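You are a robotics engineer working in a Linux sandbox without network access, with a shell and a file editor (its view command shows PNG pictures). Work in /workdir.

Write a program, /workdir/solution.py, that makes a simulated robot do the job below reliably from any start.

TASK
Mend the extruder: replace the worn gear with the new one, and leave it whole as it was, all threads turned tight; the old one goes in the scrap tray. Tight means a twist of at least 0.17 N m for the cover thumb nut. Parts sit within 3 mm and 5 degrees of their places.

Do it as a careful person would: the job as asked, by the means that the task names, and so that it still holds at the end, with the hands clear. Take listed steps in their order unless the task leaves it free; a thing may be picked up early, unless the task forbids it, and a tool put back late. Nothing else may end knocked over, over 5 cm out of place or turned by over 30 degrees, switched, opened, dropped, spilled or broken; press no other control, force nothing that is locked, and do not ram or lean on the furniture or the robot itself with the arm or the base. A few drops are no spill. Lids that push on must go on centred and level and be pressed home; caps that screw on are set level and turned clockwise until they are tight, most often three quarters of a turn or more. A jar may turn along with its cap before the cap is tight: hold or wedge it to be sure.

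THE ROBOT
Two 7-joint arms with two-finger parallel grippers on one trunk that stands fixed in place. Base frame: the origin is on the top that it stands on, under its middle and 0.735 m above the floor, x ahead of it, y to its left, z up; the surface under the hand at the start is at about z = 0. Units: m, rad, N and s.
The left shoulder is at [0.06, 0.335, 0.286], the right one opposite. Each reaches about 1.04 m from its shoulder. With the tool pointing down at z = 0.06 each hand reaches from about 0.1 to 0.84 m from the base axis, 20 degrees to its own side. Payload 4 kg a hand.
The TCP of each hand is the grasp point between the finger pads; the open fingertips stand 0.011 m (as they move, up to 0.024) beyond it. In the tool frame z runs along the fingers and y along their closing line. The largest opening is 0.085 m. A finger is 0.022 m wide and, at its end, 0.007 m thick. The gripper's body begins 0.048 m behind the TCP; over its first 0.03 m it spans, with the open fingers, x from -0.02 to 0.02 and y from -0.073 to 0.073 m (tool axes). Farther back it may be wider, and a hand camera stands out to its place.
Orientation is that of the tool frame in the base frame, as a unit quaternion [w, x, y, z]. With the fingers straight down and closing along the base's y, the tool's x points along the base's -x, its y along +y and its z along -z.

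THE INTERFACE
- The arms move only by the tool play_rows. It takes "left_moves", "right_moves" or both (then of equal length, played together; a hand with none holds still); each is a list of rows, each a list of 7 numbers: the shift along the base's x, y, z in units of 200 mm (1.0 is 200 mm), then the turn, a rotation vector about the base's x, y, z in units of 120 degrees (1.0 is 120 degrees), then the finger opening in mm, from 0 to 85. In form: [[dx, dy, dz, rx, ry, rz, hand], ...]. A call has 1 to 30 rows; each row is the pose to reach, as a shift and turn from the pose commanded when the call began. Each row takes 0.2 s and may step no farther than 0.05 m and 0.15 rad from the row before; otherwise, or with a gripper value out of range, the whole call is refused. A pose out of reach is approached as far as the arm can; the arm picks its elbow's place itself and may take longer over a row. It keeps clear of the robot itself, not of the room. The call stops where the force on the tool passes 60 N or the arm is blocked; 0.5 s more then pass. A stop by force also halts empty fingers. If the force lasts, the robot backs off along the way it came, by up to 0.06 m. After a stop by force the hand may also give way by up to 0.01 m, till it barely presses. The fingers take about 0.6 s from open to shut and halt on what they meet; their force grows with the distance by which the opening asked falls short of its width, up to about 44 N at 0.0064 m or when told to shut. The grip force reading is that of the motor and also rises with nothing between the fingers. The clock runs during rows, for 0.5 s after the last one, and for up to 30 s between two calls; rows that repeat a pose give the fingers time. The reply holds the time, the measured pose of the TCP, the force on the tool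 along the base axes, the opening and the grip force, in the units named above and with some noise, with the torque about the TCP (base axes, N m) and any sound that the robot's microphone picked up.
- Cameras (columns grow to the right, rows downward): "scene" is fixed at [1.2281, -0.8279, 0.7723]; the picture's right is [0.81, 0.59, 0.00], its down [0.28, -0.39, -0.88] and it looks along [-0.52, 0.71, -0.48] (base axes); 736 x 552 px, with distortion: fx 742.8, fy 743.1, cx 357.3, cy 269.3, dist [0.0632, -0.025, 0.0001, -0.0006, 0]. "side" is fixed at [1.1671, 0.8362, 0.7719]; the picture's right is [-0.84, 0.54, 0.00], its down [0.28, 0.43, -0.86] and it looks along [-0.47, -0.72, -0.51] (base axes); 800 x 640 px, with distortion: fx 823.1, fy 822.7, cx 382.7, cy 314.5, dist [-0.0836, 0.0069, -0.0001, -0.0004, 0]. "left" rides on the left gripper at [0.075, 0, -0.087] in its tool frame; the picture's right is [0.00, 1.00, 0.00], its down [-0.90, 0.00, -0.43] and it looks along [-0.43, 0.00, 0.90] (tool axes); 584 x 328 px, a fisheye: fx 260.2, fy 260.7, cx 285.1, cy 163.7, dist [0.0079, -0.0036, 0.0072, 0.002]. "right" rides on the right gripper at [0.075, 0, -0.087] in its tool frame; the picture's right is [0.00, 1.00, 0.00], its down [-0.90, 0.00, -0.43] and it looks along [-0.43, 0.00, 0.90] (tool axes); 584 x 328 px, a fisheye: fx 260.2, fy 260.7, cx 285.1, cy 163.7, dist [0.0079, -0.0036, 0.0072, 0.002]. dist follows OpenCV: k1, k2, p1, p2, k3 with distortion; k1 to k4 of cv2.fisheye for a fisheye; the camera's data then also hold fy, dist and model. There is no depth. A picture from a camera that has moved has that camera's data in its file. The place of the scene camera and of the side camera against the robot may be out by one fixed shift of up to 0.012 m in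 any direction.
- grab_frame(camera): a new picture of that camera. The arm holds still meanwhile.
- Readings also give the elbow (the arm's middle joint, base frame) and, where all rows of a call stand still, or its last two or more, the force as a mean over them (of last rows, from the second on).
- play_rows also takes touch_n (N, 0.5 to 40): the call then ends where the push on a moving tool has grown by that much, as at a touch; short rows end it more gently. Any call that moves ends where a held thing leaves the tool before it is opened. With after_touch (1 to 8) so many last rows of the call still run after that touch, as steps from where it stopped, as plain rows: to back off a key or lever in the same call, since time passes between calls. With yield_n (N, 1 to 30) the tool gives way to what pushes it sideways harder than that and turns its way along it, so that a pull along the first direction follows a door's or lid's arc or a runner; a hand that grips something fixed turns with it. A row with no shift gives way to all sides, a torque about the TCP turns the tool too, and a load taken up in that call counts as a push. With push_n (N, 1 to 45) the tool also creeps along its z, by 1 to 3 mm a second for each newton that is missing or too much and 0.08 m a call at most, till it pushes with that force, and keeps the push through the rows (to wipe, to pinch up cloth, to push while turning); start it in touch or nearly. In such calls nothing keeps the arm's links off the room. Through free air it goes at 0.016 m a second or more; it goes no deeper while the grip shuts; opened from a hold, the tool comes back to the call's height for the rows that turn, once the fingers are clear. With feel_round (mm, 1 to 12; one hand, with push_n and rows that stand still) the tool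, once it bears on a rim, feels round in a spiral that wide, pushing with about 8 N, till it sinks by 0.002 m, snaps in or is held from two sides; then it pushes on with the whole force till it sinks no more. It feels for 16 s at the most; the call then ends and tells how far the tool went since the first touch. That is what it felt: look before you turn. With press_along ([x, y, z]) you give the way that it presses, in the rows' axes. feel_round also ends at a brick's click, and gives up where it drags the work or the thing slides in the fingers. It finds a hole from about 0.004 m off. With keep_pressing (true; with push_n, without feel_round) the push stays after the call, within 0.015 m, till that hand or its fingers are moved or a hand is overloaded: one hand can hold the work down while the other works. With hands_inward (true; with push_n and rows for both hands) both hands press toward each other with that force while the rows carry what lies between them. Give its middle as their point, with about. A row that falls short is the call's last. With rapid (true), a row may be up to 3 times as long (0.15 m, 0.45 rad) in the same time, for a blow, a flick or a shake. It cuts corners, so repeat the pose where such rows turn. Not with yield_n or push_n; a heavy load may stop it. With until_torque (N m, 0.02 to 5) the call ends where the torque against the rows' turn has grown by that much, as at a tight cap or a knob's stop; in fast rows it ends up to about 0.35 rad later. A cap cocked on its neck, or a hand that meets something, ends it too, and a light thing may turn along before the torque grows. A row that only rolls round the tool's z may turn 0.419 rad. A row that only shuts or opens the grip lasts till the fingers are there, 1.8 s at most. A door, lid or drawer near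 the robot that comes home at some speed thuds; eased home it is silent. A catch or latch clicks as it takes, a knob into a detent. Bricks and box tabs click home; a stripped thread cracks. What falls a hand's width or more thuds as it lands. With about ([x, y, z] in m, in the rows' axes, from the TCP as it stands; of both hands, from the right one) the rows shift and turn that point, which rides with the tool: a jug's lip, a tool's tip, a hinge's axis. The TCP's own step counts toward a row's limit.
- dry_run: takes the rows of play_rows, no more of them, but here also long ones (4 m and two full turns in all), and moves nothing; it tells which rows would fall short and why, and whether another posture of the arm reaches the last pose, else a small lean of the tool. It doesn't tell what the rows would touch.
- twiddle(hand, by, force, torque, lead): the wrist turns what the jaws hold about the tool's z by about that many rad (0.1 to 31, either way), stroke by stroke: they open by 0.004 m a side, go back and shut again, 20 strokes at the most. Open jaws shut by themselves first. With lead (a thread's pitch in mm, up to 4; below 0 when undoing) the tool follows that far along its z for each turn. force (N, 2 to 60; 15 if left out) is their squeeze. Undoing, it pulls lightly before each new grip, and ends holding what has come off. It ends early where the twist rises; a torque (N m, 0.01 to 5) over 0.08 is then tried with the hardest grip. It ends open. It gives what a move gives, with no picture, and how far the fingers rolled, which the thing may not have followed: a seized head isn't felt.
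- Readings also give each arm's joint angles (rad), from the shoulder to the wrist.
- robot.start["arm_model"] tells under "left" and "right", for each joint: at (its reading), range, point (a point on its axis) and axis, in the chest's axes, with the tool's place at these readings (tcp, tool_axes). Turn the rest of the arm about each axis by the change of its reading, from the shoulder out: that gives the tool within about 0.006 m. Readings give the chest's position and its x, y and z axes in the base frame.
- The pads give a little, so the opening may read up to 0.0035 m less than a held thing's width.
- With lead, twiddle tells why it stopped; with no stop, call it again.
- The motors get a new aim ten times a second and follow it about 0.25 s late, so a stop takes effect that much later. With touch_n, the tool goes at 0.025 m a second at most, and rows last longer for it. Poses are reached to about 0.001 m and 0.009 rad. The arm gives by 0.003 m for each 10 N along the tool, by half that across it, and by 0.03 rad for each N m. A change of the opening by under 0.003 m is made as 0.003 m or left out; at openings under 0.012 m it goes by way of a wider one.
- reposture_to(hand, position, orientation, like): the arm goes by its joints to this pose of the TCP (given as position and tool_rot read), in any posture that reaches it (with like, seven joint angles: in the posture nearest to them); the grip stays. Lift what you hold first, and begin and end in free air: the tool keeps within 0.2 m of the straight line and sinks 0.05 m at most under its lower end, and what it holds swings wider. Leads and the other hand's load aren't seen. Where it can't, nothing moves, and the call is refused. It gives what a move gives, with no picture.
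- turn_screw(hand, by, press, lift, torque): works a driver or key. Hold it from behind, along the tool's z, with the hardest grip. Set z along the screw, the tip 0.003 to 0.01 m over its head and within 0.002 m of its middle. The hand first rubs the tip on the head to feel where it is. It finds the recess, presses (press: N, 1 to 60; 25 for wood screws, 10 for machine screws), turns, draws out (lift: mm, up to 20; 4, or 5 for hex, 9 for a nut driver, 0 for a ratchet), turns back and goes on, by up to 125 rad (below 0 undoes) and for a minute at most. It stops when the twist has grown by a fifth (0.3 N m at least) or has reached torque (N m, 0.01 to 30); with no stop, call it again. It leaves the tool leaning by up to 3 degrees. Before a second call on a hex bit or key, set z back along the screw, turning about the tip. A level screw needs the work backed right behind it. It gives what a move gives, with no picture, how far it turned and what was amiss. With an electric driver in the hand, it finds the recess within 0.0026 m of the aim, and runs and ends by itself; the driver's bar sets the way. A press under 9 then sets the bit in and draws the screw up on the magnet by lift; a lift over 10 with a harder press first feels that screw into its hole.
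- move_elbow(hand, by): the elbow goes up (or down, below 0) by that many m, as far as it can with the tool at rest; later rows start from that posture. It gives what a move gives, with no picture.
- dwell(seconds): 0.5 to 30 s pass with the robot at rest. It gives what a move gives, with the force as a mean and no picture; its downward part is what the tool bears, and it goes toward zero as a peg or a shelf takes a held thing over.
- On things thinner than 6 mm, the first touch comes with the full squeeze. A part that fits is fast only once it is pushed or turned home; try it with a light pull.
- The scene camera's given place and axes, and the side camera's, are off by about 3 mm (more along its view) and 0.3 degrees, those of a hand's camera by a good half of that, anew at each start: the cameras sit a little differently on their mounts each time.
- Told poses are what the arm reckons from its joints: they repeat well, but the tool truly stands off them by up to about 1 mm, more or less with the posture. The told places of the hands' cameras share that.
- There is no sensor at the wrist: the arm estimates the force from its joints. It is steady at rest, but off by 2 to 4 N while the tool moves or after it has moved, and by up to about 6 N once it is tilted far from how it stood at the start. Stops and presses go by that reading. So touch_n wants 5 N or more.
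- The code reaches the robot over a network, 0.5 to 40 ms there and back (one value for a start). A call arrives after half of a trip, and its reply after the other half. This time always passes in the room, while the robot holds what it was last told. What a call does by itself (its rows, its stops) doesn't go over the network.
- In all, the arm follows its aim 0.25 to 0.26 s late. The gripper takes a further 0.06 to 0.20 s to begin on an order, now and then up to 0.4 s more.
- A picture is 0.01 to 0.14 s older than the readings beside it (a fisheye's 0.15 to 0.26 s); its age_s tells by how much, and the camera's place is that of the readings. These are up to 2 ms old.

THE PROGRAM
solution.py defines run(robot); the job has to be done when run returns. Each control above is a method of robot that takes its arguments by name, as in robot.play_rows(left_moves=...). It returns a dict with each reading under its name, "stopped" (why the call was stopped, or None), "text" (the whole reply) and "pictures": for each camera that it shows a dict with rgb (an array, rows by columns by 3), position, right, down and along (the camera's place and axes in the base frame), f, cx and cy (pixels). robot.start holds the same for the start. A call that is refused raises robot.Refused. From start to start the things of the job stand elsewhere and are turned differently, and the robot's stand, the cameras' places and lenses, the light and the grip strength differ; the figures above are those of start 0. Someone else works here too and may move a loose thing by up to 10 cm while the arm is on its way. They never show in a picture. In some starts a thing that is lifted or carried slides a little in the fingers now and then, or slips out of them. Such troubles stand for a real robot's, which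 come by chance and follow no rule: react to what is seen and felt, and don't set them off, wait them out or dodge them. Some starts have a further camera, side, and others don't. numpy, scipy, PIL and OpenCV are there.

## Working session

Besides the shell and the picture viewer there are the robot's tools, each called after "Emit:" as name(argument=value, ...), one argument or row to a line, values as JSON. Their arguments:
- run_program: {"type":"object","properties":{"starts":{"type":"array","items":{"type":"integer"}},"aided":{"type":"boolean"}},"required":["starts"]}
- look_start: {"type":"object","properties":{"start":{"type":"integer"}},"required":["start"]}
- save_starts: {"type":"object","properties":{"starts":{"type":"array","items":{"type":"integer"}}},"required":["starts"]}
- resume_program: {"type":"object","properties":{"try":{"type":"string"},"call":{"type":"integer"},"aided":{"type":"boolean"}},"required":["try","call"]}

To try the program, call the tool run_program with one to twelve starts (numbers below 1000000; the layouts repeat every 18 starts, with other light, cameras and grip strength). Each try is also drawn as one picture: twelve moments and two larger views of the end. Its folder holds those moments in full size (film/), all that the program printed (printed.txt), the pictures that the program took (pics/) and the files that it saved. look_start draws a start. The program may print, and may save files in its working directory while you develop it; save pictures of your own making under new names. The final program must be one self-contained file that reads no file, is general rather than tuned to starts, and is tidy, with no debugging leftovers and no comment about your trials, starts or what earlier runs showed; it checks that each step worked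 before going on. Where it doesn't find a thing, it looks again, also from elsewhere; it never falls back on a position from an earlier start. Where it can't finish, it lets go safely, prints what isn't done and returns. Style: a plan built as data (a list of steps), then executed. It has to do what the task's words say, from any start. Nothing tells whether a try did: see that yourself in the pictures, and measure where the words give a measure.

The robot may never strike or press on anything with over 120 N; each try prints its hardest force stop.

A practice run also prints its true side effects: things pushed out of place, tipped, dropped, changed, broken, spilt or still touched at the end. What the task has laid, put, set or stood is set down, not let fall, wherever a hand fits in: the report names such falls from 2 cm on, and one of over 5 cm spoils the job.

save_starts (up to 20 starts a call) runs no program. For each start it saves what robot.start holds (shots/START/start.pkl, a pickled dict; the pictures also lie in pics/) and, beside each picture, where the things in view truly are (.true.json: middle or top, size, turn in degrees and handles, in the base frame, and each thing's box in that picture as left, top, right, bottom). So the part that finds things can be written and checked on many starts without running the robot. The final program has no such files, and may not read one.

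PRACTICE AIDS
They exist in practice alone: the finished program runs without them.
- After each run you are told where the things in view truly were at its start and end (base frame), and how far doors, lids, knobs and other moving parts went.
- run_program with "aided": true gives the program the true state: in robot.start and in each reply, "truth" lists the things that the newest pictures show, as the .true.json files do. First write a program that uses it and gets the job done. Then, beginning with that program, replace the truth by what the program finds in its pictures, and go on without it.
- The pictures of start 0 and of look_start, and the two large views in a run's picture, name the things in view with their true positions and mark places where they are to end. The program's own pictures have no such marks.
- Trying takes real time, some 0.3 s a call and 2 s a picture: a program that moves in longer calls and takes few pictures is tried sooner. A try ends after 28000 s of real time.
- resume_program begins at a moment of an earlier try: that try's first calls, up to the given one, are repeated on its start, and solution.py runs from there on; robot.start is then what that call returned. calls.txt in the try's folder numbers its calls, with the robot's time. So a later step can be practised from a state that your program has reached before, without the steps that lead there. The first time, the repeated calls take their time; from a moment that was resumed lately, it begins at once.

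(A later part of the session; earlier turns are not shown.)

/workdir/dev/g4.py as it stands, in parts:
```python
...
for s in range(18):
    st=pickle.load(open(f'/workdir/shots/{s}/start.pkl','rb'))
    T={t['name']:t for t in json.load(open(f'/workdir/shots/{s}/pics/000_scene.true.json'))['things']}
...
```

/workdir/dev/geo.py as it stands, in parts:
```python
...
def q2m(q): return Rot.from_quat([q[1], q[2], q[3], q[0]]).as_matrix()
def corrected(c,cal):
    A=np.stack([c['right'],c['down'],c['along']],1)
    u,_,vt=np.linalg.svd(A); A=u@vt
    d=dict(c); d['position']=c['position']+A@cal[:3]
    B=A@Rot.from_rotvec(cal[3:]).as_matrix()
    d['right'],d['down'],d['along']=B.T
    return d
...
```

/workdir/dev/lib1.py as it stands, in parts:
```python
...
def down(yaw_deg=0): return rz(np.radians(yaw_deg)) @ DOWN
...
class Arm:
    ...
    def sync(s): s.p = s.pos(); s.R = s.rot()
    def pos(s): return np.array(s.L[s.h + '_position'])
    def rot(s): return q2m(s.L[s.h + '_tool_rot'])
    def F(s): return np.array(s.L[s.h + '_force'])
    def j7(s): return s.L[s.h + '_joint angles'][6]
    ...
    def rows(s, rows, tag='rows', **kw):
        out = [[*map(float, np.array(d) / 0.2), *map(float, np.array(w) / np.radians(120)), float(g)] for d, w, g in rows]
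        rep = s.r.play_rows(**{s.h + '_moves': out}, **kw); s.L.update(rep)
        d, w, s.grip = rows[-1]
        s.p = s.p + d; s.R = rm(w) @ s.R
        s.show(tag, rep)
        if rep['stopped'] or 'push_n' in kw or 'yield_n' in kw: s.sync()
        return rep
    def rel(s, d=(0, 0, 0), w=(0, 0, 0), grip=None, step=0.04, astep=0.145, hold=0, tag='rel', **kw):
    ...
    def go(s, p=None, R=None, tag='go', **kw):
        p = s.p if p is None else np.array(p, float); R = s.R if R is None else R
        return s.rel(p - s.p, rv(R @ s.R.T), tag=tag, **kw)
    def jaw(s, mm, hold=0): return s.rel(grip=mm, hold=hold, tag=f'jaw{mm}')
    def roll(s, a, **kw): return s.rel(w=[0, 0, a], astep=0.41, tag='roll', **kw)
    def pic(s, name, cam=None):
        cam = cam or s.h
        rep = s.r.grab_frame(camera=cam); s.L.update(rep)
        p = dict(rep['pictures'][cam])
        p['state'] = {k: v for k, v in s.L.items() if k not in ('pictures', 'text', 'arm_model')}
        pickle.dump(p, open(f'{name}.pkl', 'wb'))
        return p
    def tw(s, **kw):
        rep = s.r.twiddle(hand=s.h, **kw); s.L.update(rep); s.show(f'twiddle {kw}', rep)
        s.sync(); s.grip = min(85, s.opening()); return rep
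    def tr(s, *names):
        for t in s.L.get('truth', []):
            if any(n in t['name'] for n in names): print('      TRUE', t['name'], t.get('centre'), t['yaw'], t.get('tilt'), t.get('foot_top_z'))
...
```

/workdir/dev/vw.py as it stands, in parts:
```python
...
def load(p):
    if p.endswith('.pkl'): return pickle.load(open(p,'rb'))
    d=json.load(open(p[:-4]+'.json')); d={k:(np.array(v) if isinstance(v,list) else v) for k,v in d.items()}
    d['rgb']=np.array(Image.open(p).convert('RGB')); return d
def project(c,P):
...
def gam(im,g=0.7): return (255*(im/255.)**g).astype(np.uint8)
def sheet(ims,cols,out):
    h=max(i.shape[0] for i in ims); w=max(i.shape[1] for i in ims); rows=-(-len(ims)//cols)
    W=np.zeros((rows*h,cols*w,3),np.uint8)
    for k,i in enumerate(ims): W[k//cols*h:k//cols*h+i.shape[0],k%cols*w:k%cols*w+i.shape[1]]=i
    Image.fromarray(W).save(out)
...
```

Emit:
resume_program(
  try="006_start0",
  call=251,
  aided=true,
)

```text
start 0: the program ran to its end; ended at 439 s after 42 calls; force stops 0; side effects: extruder nut0 is still touched; picture: runs/007_start0/film.png
truly, at the start (base frame, m): new gear middle [0.652, -0.092, 0.024], turned 102.0 degrees; idler arm middle [0.58, -0.049, 0.086], turned 90.0 degrees; shaft bearing middle [0.57, -0.07, 0.099], turned 90.0 degrees; gear cover middle [0.57, -0.07, 0.098], turned 90.0 degrees; cover thumb nut middle [0.57, -0.122, 0.108], turned 90.0 degrees; cover thumb nut middle [0.57, -0.018, 0.108], turned 90.0 degrees; worn gear middle [0.57, -0.07, 0.082], turned 90.0 degrees; extruder scrap top [0.645, 0.155, 0.015], turned 90.0 degrees; leaflet middle [0.291, -0.098, 0.133], turned 94.0 degrees; extruder body middle [0.57, -0.07, 0.059], turned 90.0 degrees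; extruder service board middle [0.57, -0.07, 0.011], turned 90.0 degrees; scrap tray middle [0.645, 0.155, 0.023], turned 90.0 degrees
truly, at the end (base frame, m): new gear middle [0.57, -0.071, 0.082], turned -161.0 degrees; idler arm middle [0.579, -0.049, 0.086], turned 90.0 degrees; shaft bearing middle [0.57, -0.071, 0.099], turned 90.0 degrees; gear cover middle [0.571, -0.07, 0.098], turned 90.0 degrees; cover thumb nut middle [0.57, -0.122, 0.113], turned 71.0 degrees; cover thumb nut middle [0.669, -0.2, 0.018], turned 177.0 degrees; worn gear middle [0.52, 0.052, 0.024], turned 90.0 degrees; extruder scrap top [0.645, 0.155, 0.015], turned 90.0 degrees; extruder body middle [0.57, -0.07, 0.059], turned 90.0 degrees; extruder service board middle [0.57, -0.07, 0.011], turned 90.0 degrees; leaflet middle [0.291, -0.098, 0.133], turned 94.0 degrees; scrap tray middle [0.645, 0.155, 0.023], turned 90.0 degrees
-0.3 -0.1) tilt(-0.1 0.4) yaw=-93.8 F(-0.1 -0.7 -1.2) T(0.08 -0.14 -0.01) o=24.9/44 j7=0.85 ez=0.59 
hard t=427.8 p(570.3 -121.8 131.1) e(-0.2 -0.3 -0.1) tilt(-0.1 0.4) yaw=-97.5 F(0.7 -0.5 -1.2) T(-0.02 0.08 0.04) o=24.9/44 j7=0.79 ez=0.59 
hard t=428.7 p(570.3 -121.8 131.1) e(-0.2 -0.3 -0.1) tilt(-0.0 0.4) yaw=-100.9 F(0.8 -1.9 -1.2) T(0.30 0.03 0.04) o=24.9/43 j7=0.74 ez=0.59 
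hard t=429.7 p(570.4 -121.8 131.1) e(-0.1 -0.3 -0.1) tilt(-0.0 0.4) yaw=-104.5 F(-0.2 -1.4 -1.1) T(0.19 -0.09 -0.04) o=24.9/44 j7=0.69 ez=0.59 
      TRUE cover thumb nut [0.57, -0.122, 0.113] 106.0 0 [0.106, 0.12]
      TRUE cover thumb nut [0.669, -0.2, 0.018] 177.0 0 [0.011, 0.025]
hard t=430.6 p(570.4 -121.8 131.1) e(-0.1 -0.3 -0.1) tilt(-0.0 0.4) yaw=-107.7 F(-0.8 0.6 -0.5) T(-0.21 -0.22 0.04) o=24.9/44 j7=0.64 ez=0.59 
hard t=431.5 p(570.5 -121.8 131.1) e(0.0 -0.3 -0.1) tilt(-0.0 0.4) yaw=-111.1 F(0.7 -0.2 -1.0) T(-0.10 -0.01 0.00) o=24.9/44 j7=0.59 ez=0.59 
hard t=432.4 p(570.5 -121.9 131.0) e(0.0 -0.4 -0.2) tilt(0.1 0.5) yaw=-114.4 F(0.3 0.3 -0.7) T(-0.02 -0.05 -0.05) o=24.9/44 j7=0.54 ez=0.59 
hard t=433.4 p(570.6 -121.9 131.0) e(0.1 -0.4 -0.2) tilt(0.1 0.5) yaw=-118.2 F(0.0 0.1 1.0) T(-0.07 -0.11 -0.04) o=24.9/44 j7=0.48 ez=0.59 
      TRUE cover thumb nut [0.57, -0.122, 0.113] 92.0 0 [0.106, 0.12]
      TRUE cover thumb nut [0.669, -0.2, 0.018] 177.0 0 [0.011, 0.025]
hard t=434.3 p(570.6 -121.9 131.0) e(0.1 -0.4 -0.2) tilt(0.0 0.4) yaw=-121.4 F(-0.6 -0.1 1.3) T(0.03 -0.25 -0.05) o=24.9/43 j7=0.44 ez=0.59 
hard t=435.2 p(570.6 -121.9 131.0) e(0.1 -0.4 -0.2) tilt(0.2 0.4) yaw=-124.9 F(0.5 -0.6 -0.4) T(0.09 -0.12 -0.05) o=24.9/44 j7=0.39 ez=0.59 
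hard t=436.2 p(570.7 -122.0 131.0) e(0.2 -0.5 -0.2) tilt(0.2 0.4) yaw=-128.2 F(1.0 -2.1 -0.7) T(0.38 0.01 -0.01) o=24.9/44 j7=0.34 ez=0.59 
hard t=437.1 p(570.7 -122.0 131.0) e(0.2 -0.5 -0.2) tilt(0.2 0.3) yaw=-131.8 F(0.7 -0.8 -0.2) T(0.02 0.04 -0.04) o=24.9/44 j7=0.28 ez=0.59 
      TRUE cover thumb nut [0.57, -0.122, 0.113] 78.0 0 [0.106, 0.12]
      TRUE cover thumb nut [0.669, -0.2, 0.018] 177.0 0 [0.011, 0.025]
hard t=438.1 p(570.7 -122.0 131.0) e(0.2 -0.5 -0.2) tilt(0.2 0.3) yaw=-135.1 F(1.3 -2.2 -0.1) T(0.28 0.13 -0.18) o=24.9/44 j7=0.23 ez=0.60 
hard t=439.0 p(570.7 -122.0 131.0) e(0.2 -0.5 -0.2) tilt(0.3 0.2) yaw=-138.8 F(2.6 -3.5 -0.3) T(0.32 0.20 -0.08) o=24.9/44 j7=0.18 ez=0.60 
      TRUE cover thumb nut [0.57, -0.122, 0.113] 71.0 0 [0.106, 0.12]
      TRUE cover thumb nut [0.669, -0.2, 0.018] 177.0 0 [0.011, 0.025]
```

```bash
cd /workdir; grep -v '0.669' runs/007_start0/printed.txt | cut -c1-230 | sed 's/ tilt([^)]*)//; s/ ez=[0-9.]*//' | head -42; python3 dev/vw.py v/a.png 4 2 190,100,390,300 runs/006_start0/{b2,B3,g2,g3,i2,I3,N2,N3,bp,ip,wp,g0,C3,g4,I4,B4}.pkl
```

```text
go t=393.6 p(569.8 -121.6 133.5) e(-0.2 0.2 0.1) yaw=-90.0 F(-0.5 -0.3 -0.7) T(0.02 -0.04 0.03) o=24.9/43 j7=0.99 
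press t=394.5 p(569.8 -121.6 133.5) e(-0.2 0.2 1.6) yaw=-90.0 F(-1.0 -0.5 1.6) T(-0.01 -0.02 0.02) o=24.9/44 j7=0.99 
roll t=396.2 p(570.3 -122.1 131.6) e(0.3 -0.3 -0.3) yaw=-0.1 F(-1.0 0.5 -0.5) T(-0.04 -0.20 -0.36) o=24.9/44 j7=2.01 
      TRUE cover thumb nut [0.57, -0.122, 0.114] -177.0 0 [0.107, 0.121]
do t=401.6 p(570.1 -121.5 131.0) e(0.1 0.3 -0.9) yaw=68.2 F(-0.4 -2.3 -3.3) T(0.17 -0.10 0.03) o=24.3/43 j7=-1.68 
      TRUE cover thumb nut [0.57, -0.122, 0.113] -108.0 0 [0.106, 0.12]
pull t=402.9 p(569.3 -120.7 132.2) e(-0.7 1.1 -4.7) yaw=68.4 F(0.3 0.5 -14.0) T(0.15 0.00 0.04) o=24.3/44 j7=-1.69 
rel t=404.1 p(570.4 -122.0 131.0) e(0.4 -0.2 -0.9) yaw=68.2 F(-1.4 -1.5 -6.7) T(0.30 -0.04 -0.03) o=24.3/44 j7=-1.68 
back t=410.3 p(569.6 -122.1 132.0) e(-0.4 -0.3 0.1) yaw=-0.0 F(-1.0 0.2 0.0) T(-0.03 -0.20 -0.04) o=32.4/0 j7=2.16 
do t=414.1 p(570.5 -121.5 131.2) e(0.5 0.3 -0.7) yaw=-109.2 F(1.5 -0.5 -0.3) T(0.12 0.18 -0.08) o=24.0/2 j7=0.85 ['stopped in row 7 (right hand): the torque grew by the amount asked; the commanded pose is now
      TRUE cover thumb nut [0.57, -0.123, 0.113] 146.0 0 [0.106, 0.12]
rest t=415.2 p(570.6 -121.5 131.2) e(0.1 0.0 0.0) yaw=-109.2 F(1.6 -0.2 0.7) T(0.14 0.22 -0.05) o=24.0/2 j7=0.85 
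light t=416.1 p(570.6 -121.5 131.2) e(0.1 0.0 0.0) yaw=-112.2 F(1.4 -1.4 -0.4) T(0.26 0.12 0.02) o=24.0/3 j7=0.80 
light t=417.1 p(570.7 -121.6 131.2) e(0.2 -0.1 0.0) yaw=-115.9 F(0.5 -1.3 0.8) T(0.23 -0.06 -0.01) o=24.0/2 j7=0.75 
light t=418.0 p(570.7 -121.6 131.1) e(0.2 -0.1 -0.1) yaw=-119.1 F(-0.5 -0.5 0.3) T(0.04 -0.16 -0.07) o=24.0/2 j7=0.70 
light t=418.9 p(570.8 -121.6 131.1) e(0.3 -0.1 -0.1) yaw=-122.8 F(-0.5 -1.2 -1.0) T(0.11 -0.20 -0.05) o=24.0/2 j7=0.65 
light t=419.8 p(570.8 -121.7 131.1) e(0.3 -0.2 -0.1) yaw=-126.0 F(-0.1 -1.5 -1.5) T(0.28 -0.17 0.03) o=24.0/2 j7=0.60 
light t=420.8 p(570.9 -121.7 131.1) e(0.4 -0.2 -0.1) yaw=-129.6 F(-0.8 -0.7 -1.4) T(0.10 -0.34 0.08) o=24.0/2 j7=0.54 
light t=421.7 p(570.9 -121.8 131.1) e(0.4 -0.3 -0.1) yaw=-133.0 F(-1.1 0.2 -1.1) T(-0.04 -0.34 -0.12) o=24.0/2 j7=0.49 
light t=422.6 p(571.0 -121.8 131.1) e(0.5 -0.3 -0.1) yaw=-136.5 F(0.0 -1.2 -1.5) T(0.10 -0.10 -0.08) o=24.0/2 j7=0.44 
      TRUE cover thumb nut [0.57, -0.123, 0.113] 119.0 0 [0.106, 0.12]
jaw32 t=423.8 p(571.0 -121.8 131.0) e(0.5 -0.3 -0.2) yaw=-136.5 F(-0.3 -0.8 -1.6) T(0.10 -0.11 -0.07) o=31.5/0 j7=0.44 
roll t=424.8 p(570.7 -121.4 131.0) e(0.2 0.1 -0.2) yaw=-90.3 F(-0.4 -1.1 -0.3) T(0.22 -0.14 -0.14) o=31.5/0 j7=0.89 
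jaw0 t=426.0 p(570.2 -121.8 131.1) e(-0.3 -0.3 -0.1) yaw=-90.6 F(-1.0 -3.6 0.8) T(0.21 0.10 -0.02) o=24.9/44 j7=0.90 
hard t=426.9 p(570.2 -121.8 131.1) e(-0.3 -0.3 -0.1) yaw=-93.8 F(-0.1 -0.7 -1.2) T(0.08 -0.14 -0.01) o=24.9/44 j7=0.85 
hard t=427.8 p(570.3 -121.8 131.1) e(-0.2 -0.3 -0.1) yaw=-97.5 F(0.7 -0.5 -1.2) T(-0.02 0.08 0.04) o=24.9/44 j7=0.79 
hard t=428.7 p(570.3 -121.8 131.1) e(-0.2 -0.3 -0.1) yaw=-100.9 F(0.8 -1.9 -1.2) T(0.30 0.03 0.04) o=24.9/43 j7=0.74 
hard t=429.7 p(570.4 -121.8 131.1) e(-0.1 -0.3 -0.1) yaw=-104.5 F(-0.2 -1.4 -1.1) T(0.19 -0.09 -0.04) o=24.9/44 j7=0.69 
      TRUE cover thumb nut [0.57, -0.122, 0.113] 106.0 0 [0.106, 0.12]
hard t=430.6 p(570.4 -121.8 131.1) e(-0.1 -0.3 -0.1) yaw=-107.7 F(-0.8 0.6 -0.5) T(-0.21 -0.22 0.04) o=24.9/44 j7=0.64 
hard t=431.5 p(570.5 -121.8 131.1) e(0.0 -0.3 -0.1) yaw=-111.1 F(0.7 -0.2 -1.0) T(-0.10 -0.01 0.00) o=24.9/44 j7=0.59 
hard t=432.4 p(570.5 -121.9 131.0) e(0.0 -0.4 -0.2) yaw=-114.4 F(0.3 0.3 -0.7) T(-0.02 -0.05 -0.05) o=24.9/44 j7=0.54 
hard t=433.4 p(570.6 -121.9 131.0) e(0.1 -0.4 -0.2) yaw=-118.2 F(0.0 0.1 1.0) T(-0.07 -0.11 -0.04) o=24.9/44 j7=0.48 
      TRUE cover thumb nut [0.57, -0.122, 0.113] 92.0 0 [0.106, 0.12]
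hard t=434.3 p(570.6 -121.9 131.0) e(0.1 -0.4 -0.2) yaw=-121.4 F(-0.6 -0.1 1.3) T(0.03 -0.25 -0.05) o=24.9/43 j7=0.44 
hard t=435.2 p(570.6 -121.9 131.0) e(0.1 -0.4 -0.2) yaw=-124.9 F(0.5 -0.6 -0.4) T(0.09 -0.12 -0.05) o=24.9/44 j7=0.39 
hard t=436.2 p(570.7 -122.0 131.0) e(0.2 -0.5 -0.2) yaw=-128.2 F(1.0 -2.1 -0.7) T(0.38 0.01 -0.01) o=24.9/44 j7=0.34 
hard t=437.1 p(570.7 -122.0 131.0) e(0.2 -0.5 -0.2) yaw=-131.8 F(0.7 -0.8 -0.2) T(0.02 0.04 -0.04) o=24.9/44 j7=0.28 
      TRUE cover thumb nut [0.57, -0.122, 0.113] 78.0 0 [0.106, 0.12]
hard t=438.1 p(570.7 -122.0 131.0) e(0.2 -0.5 -0.2) yaw=-135.1 F(1.3 -2.2 -0.1) T(0.28 0.13 -0.18) o=24.9/44 j7=0.23 
hard t=439.0 p(570.7 -122.0 131.0) e(0.2 -0.5 -0.2) yaw=-138.8 F(2.6 -3.5 -0.3) T(0.32 0.20 -0.08) o=24.9/44 j7=0.18 
      TRUE cover thumb nut [0.57, -0.122, 0.113] 71.0 0 [0.106, 0.12]
```

View /workdir/v/a.png

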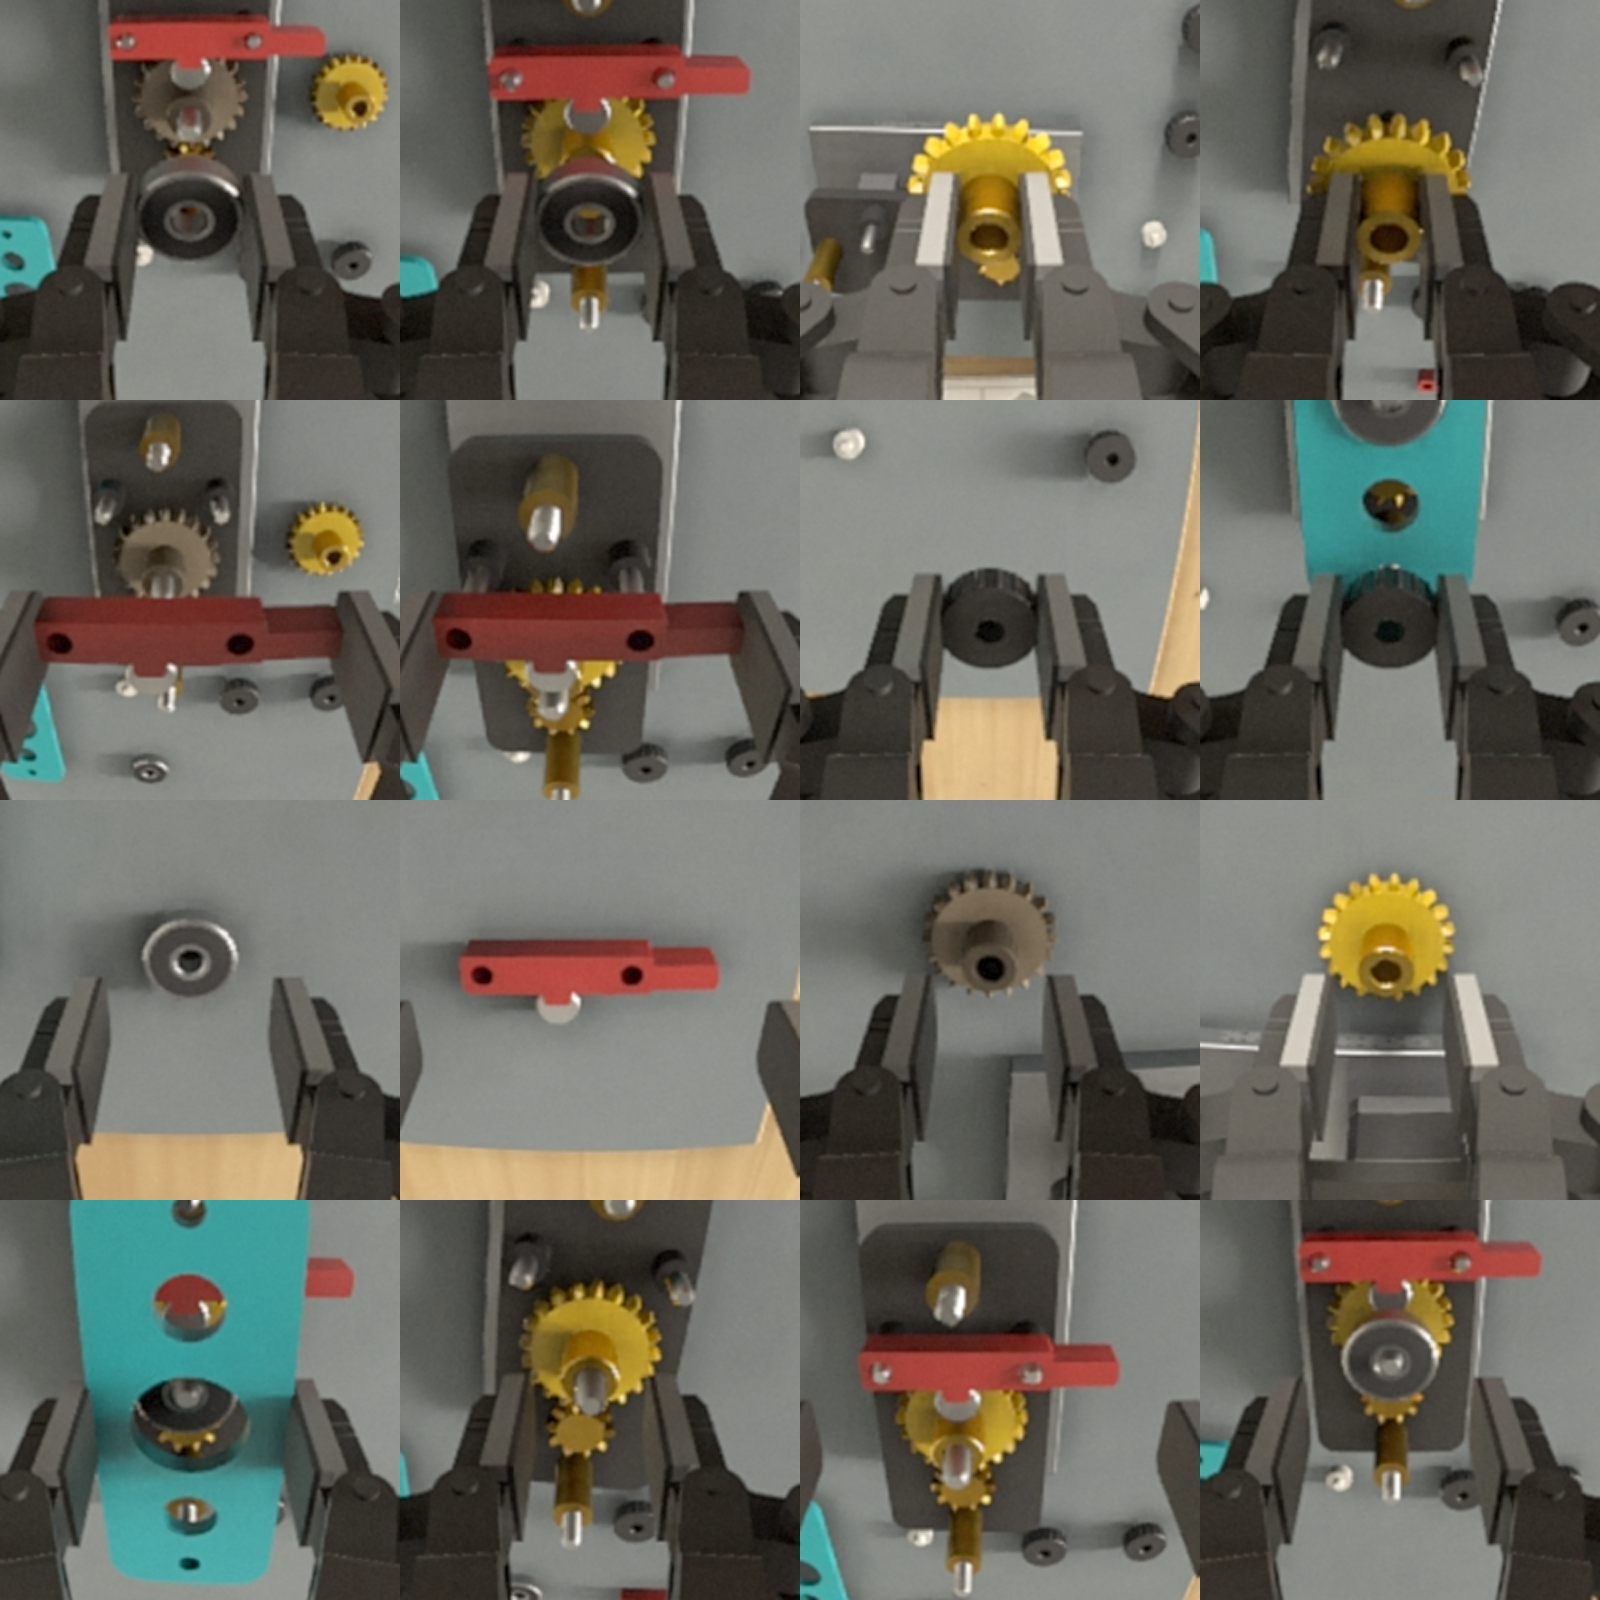

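```bash
cd /workdir; tail -1 runs/007_start0/calls.txt; cat > dev/e6.py <<'EOF'
def stroke(a, S, g, **kw):
    N = int(np.ceil(S / 0.41))
    return a.rows([(O, O, g)] + [(O, -Z * S * k / N, g) for k in range(1, N + 1)], 'do', **kw)
def back(a, S, dz, g=32):
    N = int(np.ceil(S / 0.41)); up = Z * dz
    return a.rows([(O, O, g)] + [(up, O, g)] + [(up, Z * S * k / N, g) for k in range(1, N + 1)], 'back')
def look(a, name='tmp'): a.pic(name); a.tr('nut')
def run(robot):
    a = Arm(robot, 'right'); a.grip = 0
    c = np.array([0.57, -0.0698, 0]); R = down(-90)
    a.jaw(32); a.go(c + [0, -0.052, 0.131], down(-135)); a.roll(np.radians(135))
    for i in range(5):
        rep = stroke(a, 5.1, 0); look(a)
        back(a, 5.1, -0.0008)
    a.roll(-0.5)
    a.jaw(0, hold=1)
    for i in range(22):
        a.rel(w=-Z * 0.2, astep=0.1, tag='hard'); look(a, f'h{i}')
    a.rel(hold=4, tag='rest')
    a.rel(w=Z * 0.02, hold=2, tag='relax')
    a.jaw(32, hold=2)
    a.roll(np.radians(-90) - np.arctan2(-a.R[0, 1], a.R[1, 1]) + (2 * np.pi if a.j7() < -1.0 else 0))
    a.tw(by=1.5, force=20, torque=0.25, lead=1.0); look(a)
EOF
cat dev/lib1.py dev/e6.py > solution.py
```

```text
293 439.0 s grab_frame
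```

Emit:
resume_program(
  try="007_start0",
  call=293,
  aided=true,
)

```text
start 0: the program ran to its end; ended at 546 s after 70 calls; force stops 0; side effects: none; picture: runs/008_start0/film.png
truly, at the start (base frame, m): new gear middle [0.652, -0.092, 0.024], turned 102.0 degrees; idler arm middle [0.58, -0.049, 0.086], turned 90.0 degrees; shaft bearing middle [0.57, -0.07, 0.099], turned 90.0 degrees; gear cover middle [0.57, -0.07, 0.098], turned 90.0 degrees; cover thumb nut middle [0.57, -0.122, 0.108], turned 90.0 degrees; cover thumb nut middle [0.57, -0.018, 0.108], turned 90.0 degrees; worn gear middle [0.57, -0.07, 0.082], turned 90.0 degrees; extruder scrap top [0.645, 0.155, 0.015], turned 90.0 degrees; leaflet middle [0.291, -0.098, 0.133], turned 94.0 degrees; extruder body middle [0.57, -0.07, 0.059], turned 90.0 degrees; extruder service board middle [0.57, -0.07, 0.011], turned 90.0 degrees; scrap tray middle [0.645, 0.155, 0.023], turned 90.0 degrees
truly, at the end (base frame, m): new gear middle [0.569, -0.07, 0.082], turned -161.0 degrees; idler arm middle [0.579, -0.049, 0.086], turned 90.0 degrees; shaft bearing middle [0.57, -0.07, 0.099], turned 90.0 degrees; gear cover middle [0.57, -0.07, 0.098], turned 90.0 degrees; cover thumb nut middle [0.57, -0.122, 0.108], turned 179.0 degrees; cover thumb nut middle [0.669, -0.2, 0.018], turned 177.0 degrees; worn gear middle [0.52, 0.053, 0.024], turned 90.0 degrees; extruder scrap top [0.645, 0.155, 0.015], turned 90.0 degrees; extruder body middle [0.57, -0.07, 0.059], turned 90.0 degrees; extruder service board middle [0.57, -0.07, 0.011], turned 90.0 degrees; leaflet middle [0.291, -0.098, 0.133], turned 94.0 degrees; scrap tray middle [0.645, 0.155, 0.023],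 turned 90.0 degrees
15]
      TRUE cover thumb nut [0.669, -0.2, 0.018] 177.0 0 [0.011, 0.025]
hard t=520.1 p(569.7 -121.9 126.2) e(-0.3 -0.1 -0.8) tilt(-0.2 -0.2) yaw=125.4 F(3.6 -4.7 1.0) T(0.13 0.15 0.15) o=24.0/44 j7=-1.23 ez=0.60 
      TRUE cover thumb nut [0.57, -0.122, 0.108] -157.0 0 [0.101, 0.115]
      TRUE cover thumb nut [0.669, -0.2, 0.018] 177.0 0 [0.011, 0.025]
hard t=521.0 p(569.6 -121.9 126.1) e(-0.4 -0.1 -0.9) tilt(-0.1 -0.1) yaw=114.0 F(0.3 -2.4 0.3) T(-0.01 -0.24 0.25) o=24.0/44 j7=-1.40 ez=0.60 
      TRUE cover thumb nut [0.57, -0.122, 0.108] -169.0 0 [0.101, 0.115]
      TRUE cover thumb nut [0.669, -0.2, 0.018] 177.0 0 [0.011, 0.025]
hard t=522.8 p(569.4 -121.5 126.1) e(-0.6 0.3 -0.9) tilt(0.1 -0.1) yaw=102.8 F(-0.2 -0.8 0.1) T(0.04 -0.30 0.33) o=24.3/44 j7=-1.56 ez=0.59 
      TRUE cover thumb nut [0.569, -0.122, 0.108] -178.0 0 [0.101, 0.115]
      TRUE cover thumb nut [0.669, -0.2, 0.018] 177.0 0 [0.011, 0.025]
hard t=523.7 p(569.4 -121.3 125.9) e(-0.6 0.5 -1.1) tilt(0.2 0.0) yaw=91.5 F(0.6 -1.5 0.3) T(0.27 -0.29 0.41) o=24.9/44 j7=-1.73 ez=0.59 
      TRUE cover thumb nut [0.569, -0.122, 0.108] 179.0 0 [0.101, 0.115]
      TRUE cover thumb nut [0.669, -0.2, 0.018] 177.0 0 [0.011, 0.025]
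hard t=525.4 p(569.4 -121.3 125.9) e(-0.6 0.5 -1.1) tilt(0.2 -0.0) yaw=79.4 F(2.2 -0.2 -2.5) T(0.07 -0.08 0.14) o=24.3/44 j7=-1.91 ez=0.59 
      TRUE cover thumb nut [0.569, -0.122, 0.108] 178.0 0 [0.101, 0.115]
      TRUE cover thumb nut [0.669, -0.2, 0.018] 177.0 0 [0.011, 0.025]
rest t=527.0 p(569.4 -121.4 125.9) e(-0.6 0.4 -1.1) tilt(0.2 -0.0) yaw=79.3 F(0.6 -0.5 -2.0) T(0.20 0.00 0.05) o=24.3/44 j7=-1.91 ez=0.59 
relax t=528.1 p(569.8 -121.3 125.9) e(-0.2 0.5 -1.1) tilt(0.2 -0.0) yaw=79.9 F(1.4 -0.1 -2.4) T(0.09 0.01 -0.31) o=24.3/44 j7=-1.90 ez=0.59 
jaw32 t=530.6 p(569.9 -121.2 124.4) e(-0.1 0.6 -2.6) tilt(0.0 0.0) yaw=80.3 F(1.1 -0.5 1.5) T(0.05 0.08 -0.04) o=32.1/0 j7=-1.89 ez=0.59 
roll t=533.9 p(570.1 -121.8 126.7) e(0.1 -0.0 -0.3) tilt(0.2 -0.1) yaw=-89.9 F(0.1 -2.1 -0.1) T(0.29 -0.05 0.08) o=32.1/0 j7=0.60 ez=0.53 
twiddle {'by': 1.5, 'force': 20, 'torque': 0.25, 'lead': 1.0} t=545.6 p(569.6 -120.9 125.6) e(-0.4 0.9 -1.4) tilt(-0.0 -0.3) yaw=-92.8 F(0.3 0.9 -0.1) T(-0.14 -0.04 -0.08) o=37.2/0 j7=0.57 ez=0.53 ['fingers rolled: 0.035', 'strokes: 2', 'stopped: the twist at the wrist rose to the torque asked for']
      TRUE cover thumb nut [0.57, -0.122, 0.108] 179.0 0 [0.101, 0.115]
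      TRUE cover thumb nut [0.669, -0.2, 0.018] 177.0 0 [0.011, 0.025]
```

```bash
cd /workdir; grep -v '0.669' runs/008_start0/printed.txt | sed 's/ tilt([^)]*)//; s/ ez=[0-9.]*//; s/ p([^)]*)//' | sed ':a;N;$!ba;s/\n      TRUE cover thumb nut//g' | cut -c1-330
```

```text
jaw32 t=439.9 e(-0.1 0.3 0.0) yaw=-138.8 F(0.5 -1.6 -1.3) T(0.25 0.05 -0.03) o=32.4/0 j7=0.18 
go t=440.7 e(0.3 0.3 -0.1) yaw=-135.1 F(-0.5 -1.5 -0.5) T(0.32 -0.08 0.00) o=32.4/0 j7=0.23 
roll t=443.3 e(0.1 0.2 -0.3) yaw=-0.1 F(1.4 -0.1 0.1) T(0.16 0.15 -0.01) o=32.4/0 j7=2.04 
do t=448.4 e(-0.1 -0.5 -0.8) yaw=67.4 F(-1.3 -6.7 0.8) T(0.17 -0.12 0.12) o=24.0/44 j7=-1.70  [0.57, -0.122, 0.112] 140.0 0 [0.105, 0.119]
back t=454.7 e(0.0 0.5 -0.5) yaw=0.1 F(-1.2 -1.5 2.1) T(0.31 -0.25 -0.08) o=32.1/0 j7=2.11 
do t=459.9 e(-0.1 -0.6 -1.1) yaw=67.6 F(0.1 -6.4 -0.7) T(0.18 0.15 -0.01) o=24.0/44 j7=-1.70  [0.57, -0.122, 0.111] -154.0 0 [0.104, 0.118]
back t=466.1 e(-0.1 0.3 -0.1) yaw=-0.1 F(-0.6 0.6 -0.8) T(-0.09 -0.05 0.03) o=32.1/0 j7=2.09 
do t=471.2 e(-0.3 -0.4 -1.0) yaw=67.4 F(-1.2 -4.7 -0.3) T(0.09 -0.16 0.02) o=24.3/44 j7=-1.76  [0.57, -0.122, 0.11] -88.0 0 [0.103, 0.117]
back t=477.5 e(0.3 0.4 -0.4) yaw=0.2 F(-0.3 0.3 0.4) T(-0.03 -0.10 0.05) o=32.4/0 j7=2.11 
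do t=482.9 e(0.0 0.1 -1.0) yaw=67.6 F(1.0 -2.7 -1.4) T(-0.02 0.01 0.01) o=24.9/43 j7=-1.70  [0.57, -0.122, 0.109] -21.0 0 [0.102, 0.116]
back t=488.9 e(-1.0 1.4 -0.5) yaw=-0.2 F(-1.9 -2.1 -1.0) T(0.40 -0.27 -0.03) o=32.4/0 j7=2.09 
do t=494.2 e(-0.5 -0.8 -1.0) yaw=67.4 F(-0.4 -6.5 0.1) T(0.23 0.01 0.05) o=24.0/44 j7=-1.75  [0.57, -0.122, 0.108] 49.0 0 [0.101, 0.116]
back t=500.0 e(-0.6 1.2 0.1) yaw=0.5 F(-0.3 0.2 -1.3) T(-0.03 -0.11 0.02) o=32.1/0 j7=2.15 
roll t=501.7 e(0.1 0.2 -0.1) yaw=-28.6 F(0.6 -0.1 0.8) T(0.07 -0.04 -0.01) o=32.1/0 j7=1.83 
jaw0 t=502.8 e(-0.1 -0.1 -0.2) yaw=-28.6 F(-0.4 -1.0 2.0) T(-0.02 0.11 -0.04) o=24.0/44 j7=1.83 
hard t=503.7 e(-0.1 -0.0 -0.2) yaw=-40.1 F(1.2 -3.7 -2.5) T(0.20 0.06 -0.04) o=24.0/44 j7=1.66  [0.57, -0.122, 0.108] 37.0 0 [0.101, 0.115]
hard t=504.7 e(-0.1 -0.0 -0.3) yaw=-51.6 F(1.2 -2.6 -1.2) T(0.25 0.08 0.00) o=24.0/43 j7=1.49  [0.57, -0.122, 0.108] 26.0 0 [0.101, 0.115]
hard t=505.6 e(-0.1 -0.1 -0.3) yaw=-62.8 F(0.3 0.0 -0.1) T(-0.01 -0.25 0.06) o=24.0/43 j7=1.32  [0.57, -0.122, 0.108] 14.0 0 [0.101, 0.115]
hard t=506.6 e(-0.1 -0.0 -0.4) yaw=-74.3 F(0.1 -1.3 -1.3) T(0.11 -0.07 0.00) o=24.0/44 j7=1.15  [0.57, -0.122, 0.108] 3.0 0 [0.101, 0.115]
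hard t=507.5 e(-0.1 -0.0 -0.4) yaw=-86.0 F(0.2 -2.5 0.1) T(0.40 -0.14 -0.07) o=24.0/44 j7=0.97  [0.57, -0.122, 0.108] -9.0 0 [0.101, 0.115]
hard t=508.5 e(0.0 -0.0 -0.5) yaw=-97.4 F(0.3 -1.5 -1.7) T(-0.04 -0.07 0.04) o=24.0/44 j7=0.81  [0.57, -0.122, 0.108] -20.0 0 [0.101, 0.115]
hard t=509.5 e(0.0 -0.0 -0.5) yaw=-109.0 F(0.9 -1.3 0.5) T(0.06 -0.09 -0.08) o=24.0/44 j7=0.64  [0.57, -0.122, 0.108] -31.0 0 [0.101, 0.115]
hard t=510.4 e(0.0 -0.0 -0.5) yaw=-120.3 F(0.8 -1.6 -1.3) T(-0.13 -0.40 0.09) o=24.0/44 j7=0.47  [0.57, -0.122, 0.108] -43.0 0 [0.101, 0.115]
hard t=511.4 e(0.0 -0.0 -0.6) yaw=-131.7 F(1.8 -1.5 -1.0) T(-0.14 -0.20 -0.01) o=24.0/44 j7=0.30  [0.57, -0.122, 0.108] -54.0 0 [0.101, 0.115]
hard t=512.3 e(0.0 -0.1 -0.6) yaw=-143.4 F(3.7 -3.3 -0.1) T(0.26 0.16 -0.01) o=24.0/43 j7=0.13  [0.57, -0.122, 0.108] -66.0 0 [0.101, 0.115]
hard t=513.3 e(-0.2 -0.0 -0.6) yaw=-154.9 F(0.9 -3.5 0.1) T(0.07 -0.14 0.09) o=24.0/44 j7=-0.04  [0.57, -0.122, 0.108] -77.0 0 [0.101, 0.115]
hard t=514.2 e(-0.2 -0.0 -0.6) yaw=-166.3 F(2.4 -2.9 -0.5) T(-0.04 -0.08 -0.07) o=24.0/44 j7=-0.22  [0.57, -0.122, 0.108] -89.0 0 [0.101, 0.115]
hard t=515.2 e(-0.2 -0.0 -0.6) yaw=-177.7 F(1.3 -3.2 -1.1) T(0.04 -0.03 0.00) o=24.0/44 j7=-0.38  [0.57, -0.122, 0.108] -100.0 0 [0.101, 0.115]
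hard t=516.2 e(-0.2 -0.1 -0.7) yaw=170.8 F(2.6 -2.2 -0.9) T(-0.04 -0.03 0.00) o=24.0/44 j7=-0.55  [0.57, -0.122, 0.108] -112.0 0 [0.101, 0.115]
hard t=517.1 e(-0.2 -0.1 -0.7) yaw=159.4 F(1.3 -3.5 0.2) T(0.04 -0.15 0.07) o=24.0/44 j7=-0.72  [0.57, -0.122, 0.108] -123.0 0 [0.101, 0.115]
hard t=518.2 e(-0.3 -0.1 -0.8) yaw=147.8 F(3.3 -3.7 -1.0) T(0.08 0.06 0.03) o=24.0/44 j7=-0.89  [0.57, -0.122, 0.108] -135.0 0 [0.101, 0.115]
hard t=519.1 e(-0.3 -0.1 -0.8) yaw=136.6 F(0.9 -5.0 -0.4) T(0.43 -0.28 0.02) o=24.0/44 j7=-1.06  [0.57, -0.122, 0.108] -146.0 0 [0.101, 0.115]
hard t=520.1 e(-0.3 -0.1 -0.8) yaw=125.4 F(3.6 -4.7 1.0) T(0.13 0.15 0.15) o=24.0/44 j7=-1.23  [0.57, -0.122, 0.108] -157.0 0 [0.101, 0.115]
hard t=521.0 e(-0.4 -0.1 -0.9) yaw=114.0 F(0.3 -2.4 0.3) T(-0.01 -0.24 0.25) o=24.0/44 j7=-1.40  [0.57, -0.122, 0.108] -169.0 0 [0.101, 0.115]
hard t=522.8 e(-0.6 0.3 -0.9) yaw=102.8 F(-0.2 -0.8 0.1) T(0.04 -0.30 0.33) o=24.3/44 j7=-1.56  [0.569, -0.122, 0.108] -178.0 0 [0.101, 0.115]
hard t=523.7 e(-0.6 0.5 -1.1) yaw=91.5 F(0.6 -1.5 0.3) T(0.27 -0.29 0.41) o=24.9/44 j7=-1.73  [0.569, -0.122, 0.108] 179.0 0 [0.101, 0.115]
hard t=525.4 e(-0.6 0.5 -1.1) yaw=79.4 F(2.2 -0.2 -2.5) T(0.07 -0.08 0.14) o=24.3/44 j7=-1.91  [0.569, -0.122, 0.108] 178.0 0 [0.101, 0.115]
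rest t=527.0 e(-0.6 0.4 -1.1) yaw=79.3 F(0.6 -0.5 -2.0) T(0.20 0.00 0.05) o=24.3/44 j7=-1.91 
relax t=528.1 e(-0.2 0.5 -1.1) yaw=79.9 F(1.4 -0.1 -2.4) T(0.09 0.01 -0.31) o=24.3/44 j7=-1.90 
jaw32 t=530.6 e(-0.1 0.6 -2.6) yaw=80.3 F(1.1 -0.5 1.5) T(0.05 0.08 -0.04) o=32.1/0 j7=-1.89 
roll t=533.9 e(0.1 -0.0 -0.3) yaw=-89.9 F(0.1 -2.1 -0.1) T(0.29 -0.05 0.08) o=32.1/0 j7=0.60 
twiddle {'by': 1.5, 'force': 20, 'torque': 0.25, 'lead': 1.0} t=545.6 e(-0.4 0.9 -1.4) yaw=-92.8 F(0.3 0.9 -0.1) T(-0.14 -0.04 -0.08) o=37.2/0 j7=0.57 ['fingers rolled: 0.035', 'strokes: 2', 'stopped: the twist at the wrist rose to the torque asked for'] [0.57, -0.122, 0.108] 179.0 0 [0.101, 0.115]
```

```bash
cd /workdir/dev; cat > g5.py <<'EOF'
from geo import *
# pick views that look along the tool's x or y
cand=[]
for s in range(18):
    st=pickle.load(open(f'/workdir/shots/{s}/start.pkl','rb'))
    for cam in ('scene','side'):
        c=st['pictures'][cam]
        for h in ('left','right'):
            p=np.array(st[h+'_position']); d=p+[0,0,.08]-c['position']; L=np.linalg.norm(d)
            uv=project(c,p+[0,0,.16]); uv2=project(c,p)
            if 20<uv[1] and 60<uv[0]<c['rgb'].shape[1]-60 and 60<uv2[0]<c['rgb'].shape[1]-60: cand.append((abs(d[0])/np.hypot(*d[:2]),s,cam,h,L,d[2]/L))
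cand.sort(); print(cand[:3],cand[-3:])
ims=[]
for k in (cand[0],cand[1],cand[-1],cand[-2]):
    _,s,cam,h,_,_=k; st=pickle.load(open(f'/workdir/shots/{s}/start.pkl','rb')); c=st['pictures'][cam]; p=np.array(st[h+'_position']); R=q2m(st[h+'_tool_rot'])
    ax=0 if k[0]<.5 else 1
    res=0.0003; A,Zz=np.meshgrid(np.arange(-.12,.12,res),np.arange(-.18,.03,res))
    P=p+A[...,None]*R[:,ax]+Zz[...,None]*R[:,2]; uv=project(c,P).astype(np.float32)
    o=gam(cv2.remap(c['rgb'],uv[...,0],uv[...,1],cv2.INTER_CUBIC),.6).copy()
    for v in range(-180,121,20):
        r=int((v/1000+.18)/res); q=int((v/1000+.12)/res)
        if r<o.shape[0]: o[r,::4]=(0,255,0); cv2.putText(o,str(v),(0,r),0,.45,(255,0,255))
        if 0<=q<o.shape[1]: o[::4,q]=(0,255,0); cv2.putText(o,str(v),(q,12),0,.45,(255,0,255))
    ims.append(o)
sheet(ims,2,'/workdir/v/a.png')
EOF
python3 g5.py
```

```text
[(np.float64(0.4289894093771105), 8, 'scene', 'left', np.float64(1.2533925562249044), np.float64(-0.336686218458982)), (np.float64(0.4566375379175898), 4, 'side', 'left', np.float64(0.6159555665792785), np.float64(-0.4055487336323126)), (np.float64(0.4899717308489561), 16, 'side', 'right', np.float64(1.2942802401334883), np.float64(-0.31106091827414206))] [(np.float64(0.9095718379348384), 10, 'side', 'left', np.float64(0.6747506650608059), np.float64(-0.5449420342058711)), (np.float64(0.9127791473659623), 6, 'side', 'left', np.float64(0.6434414814107029), np.float64(-0.6717005547302143)), (np.float64(0.9147440240263587), 13, 'scene', 'right', np.float64(1.072701435628759), np.float64(-0.38939073457580214))]
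```

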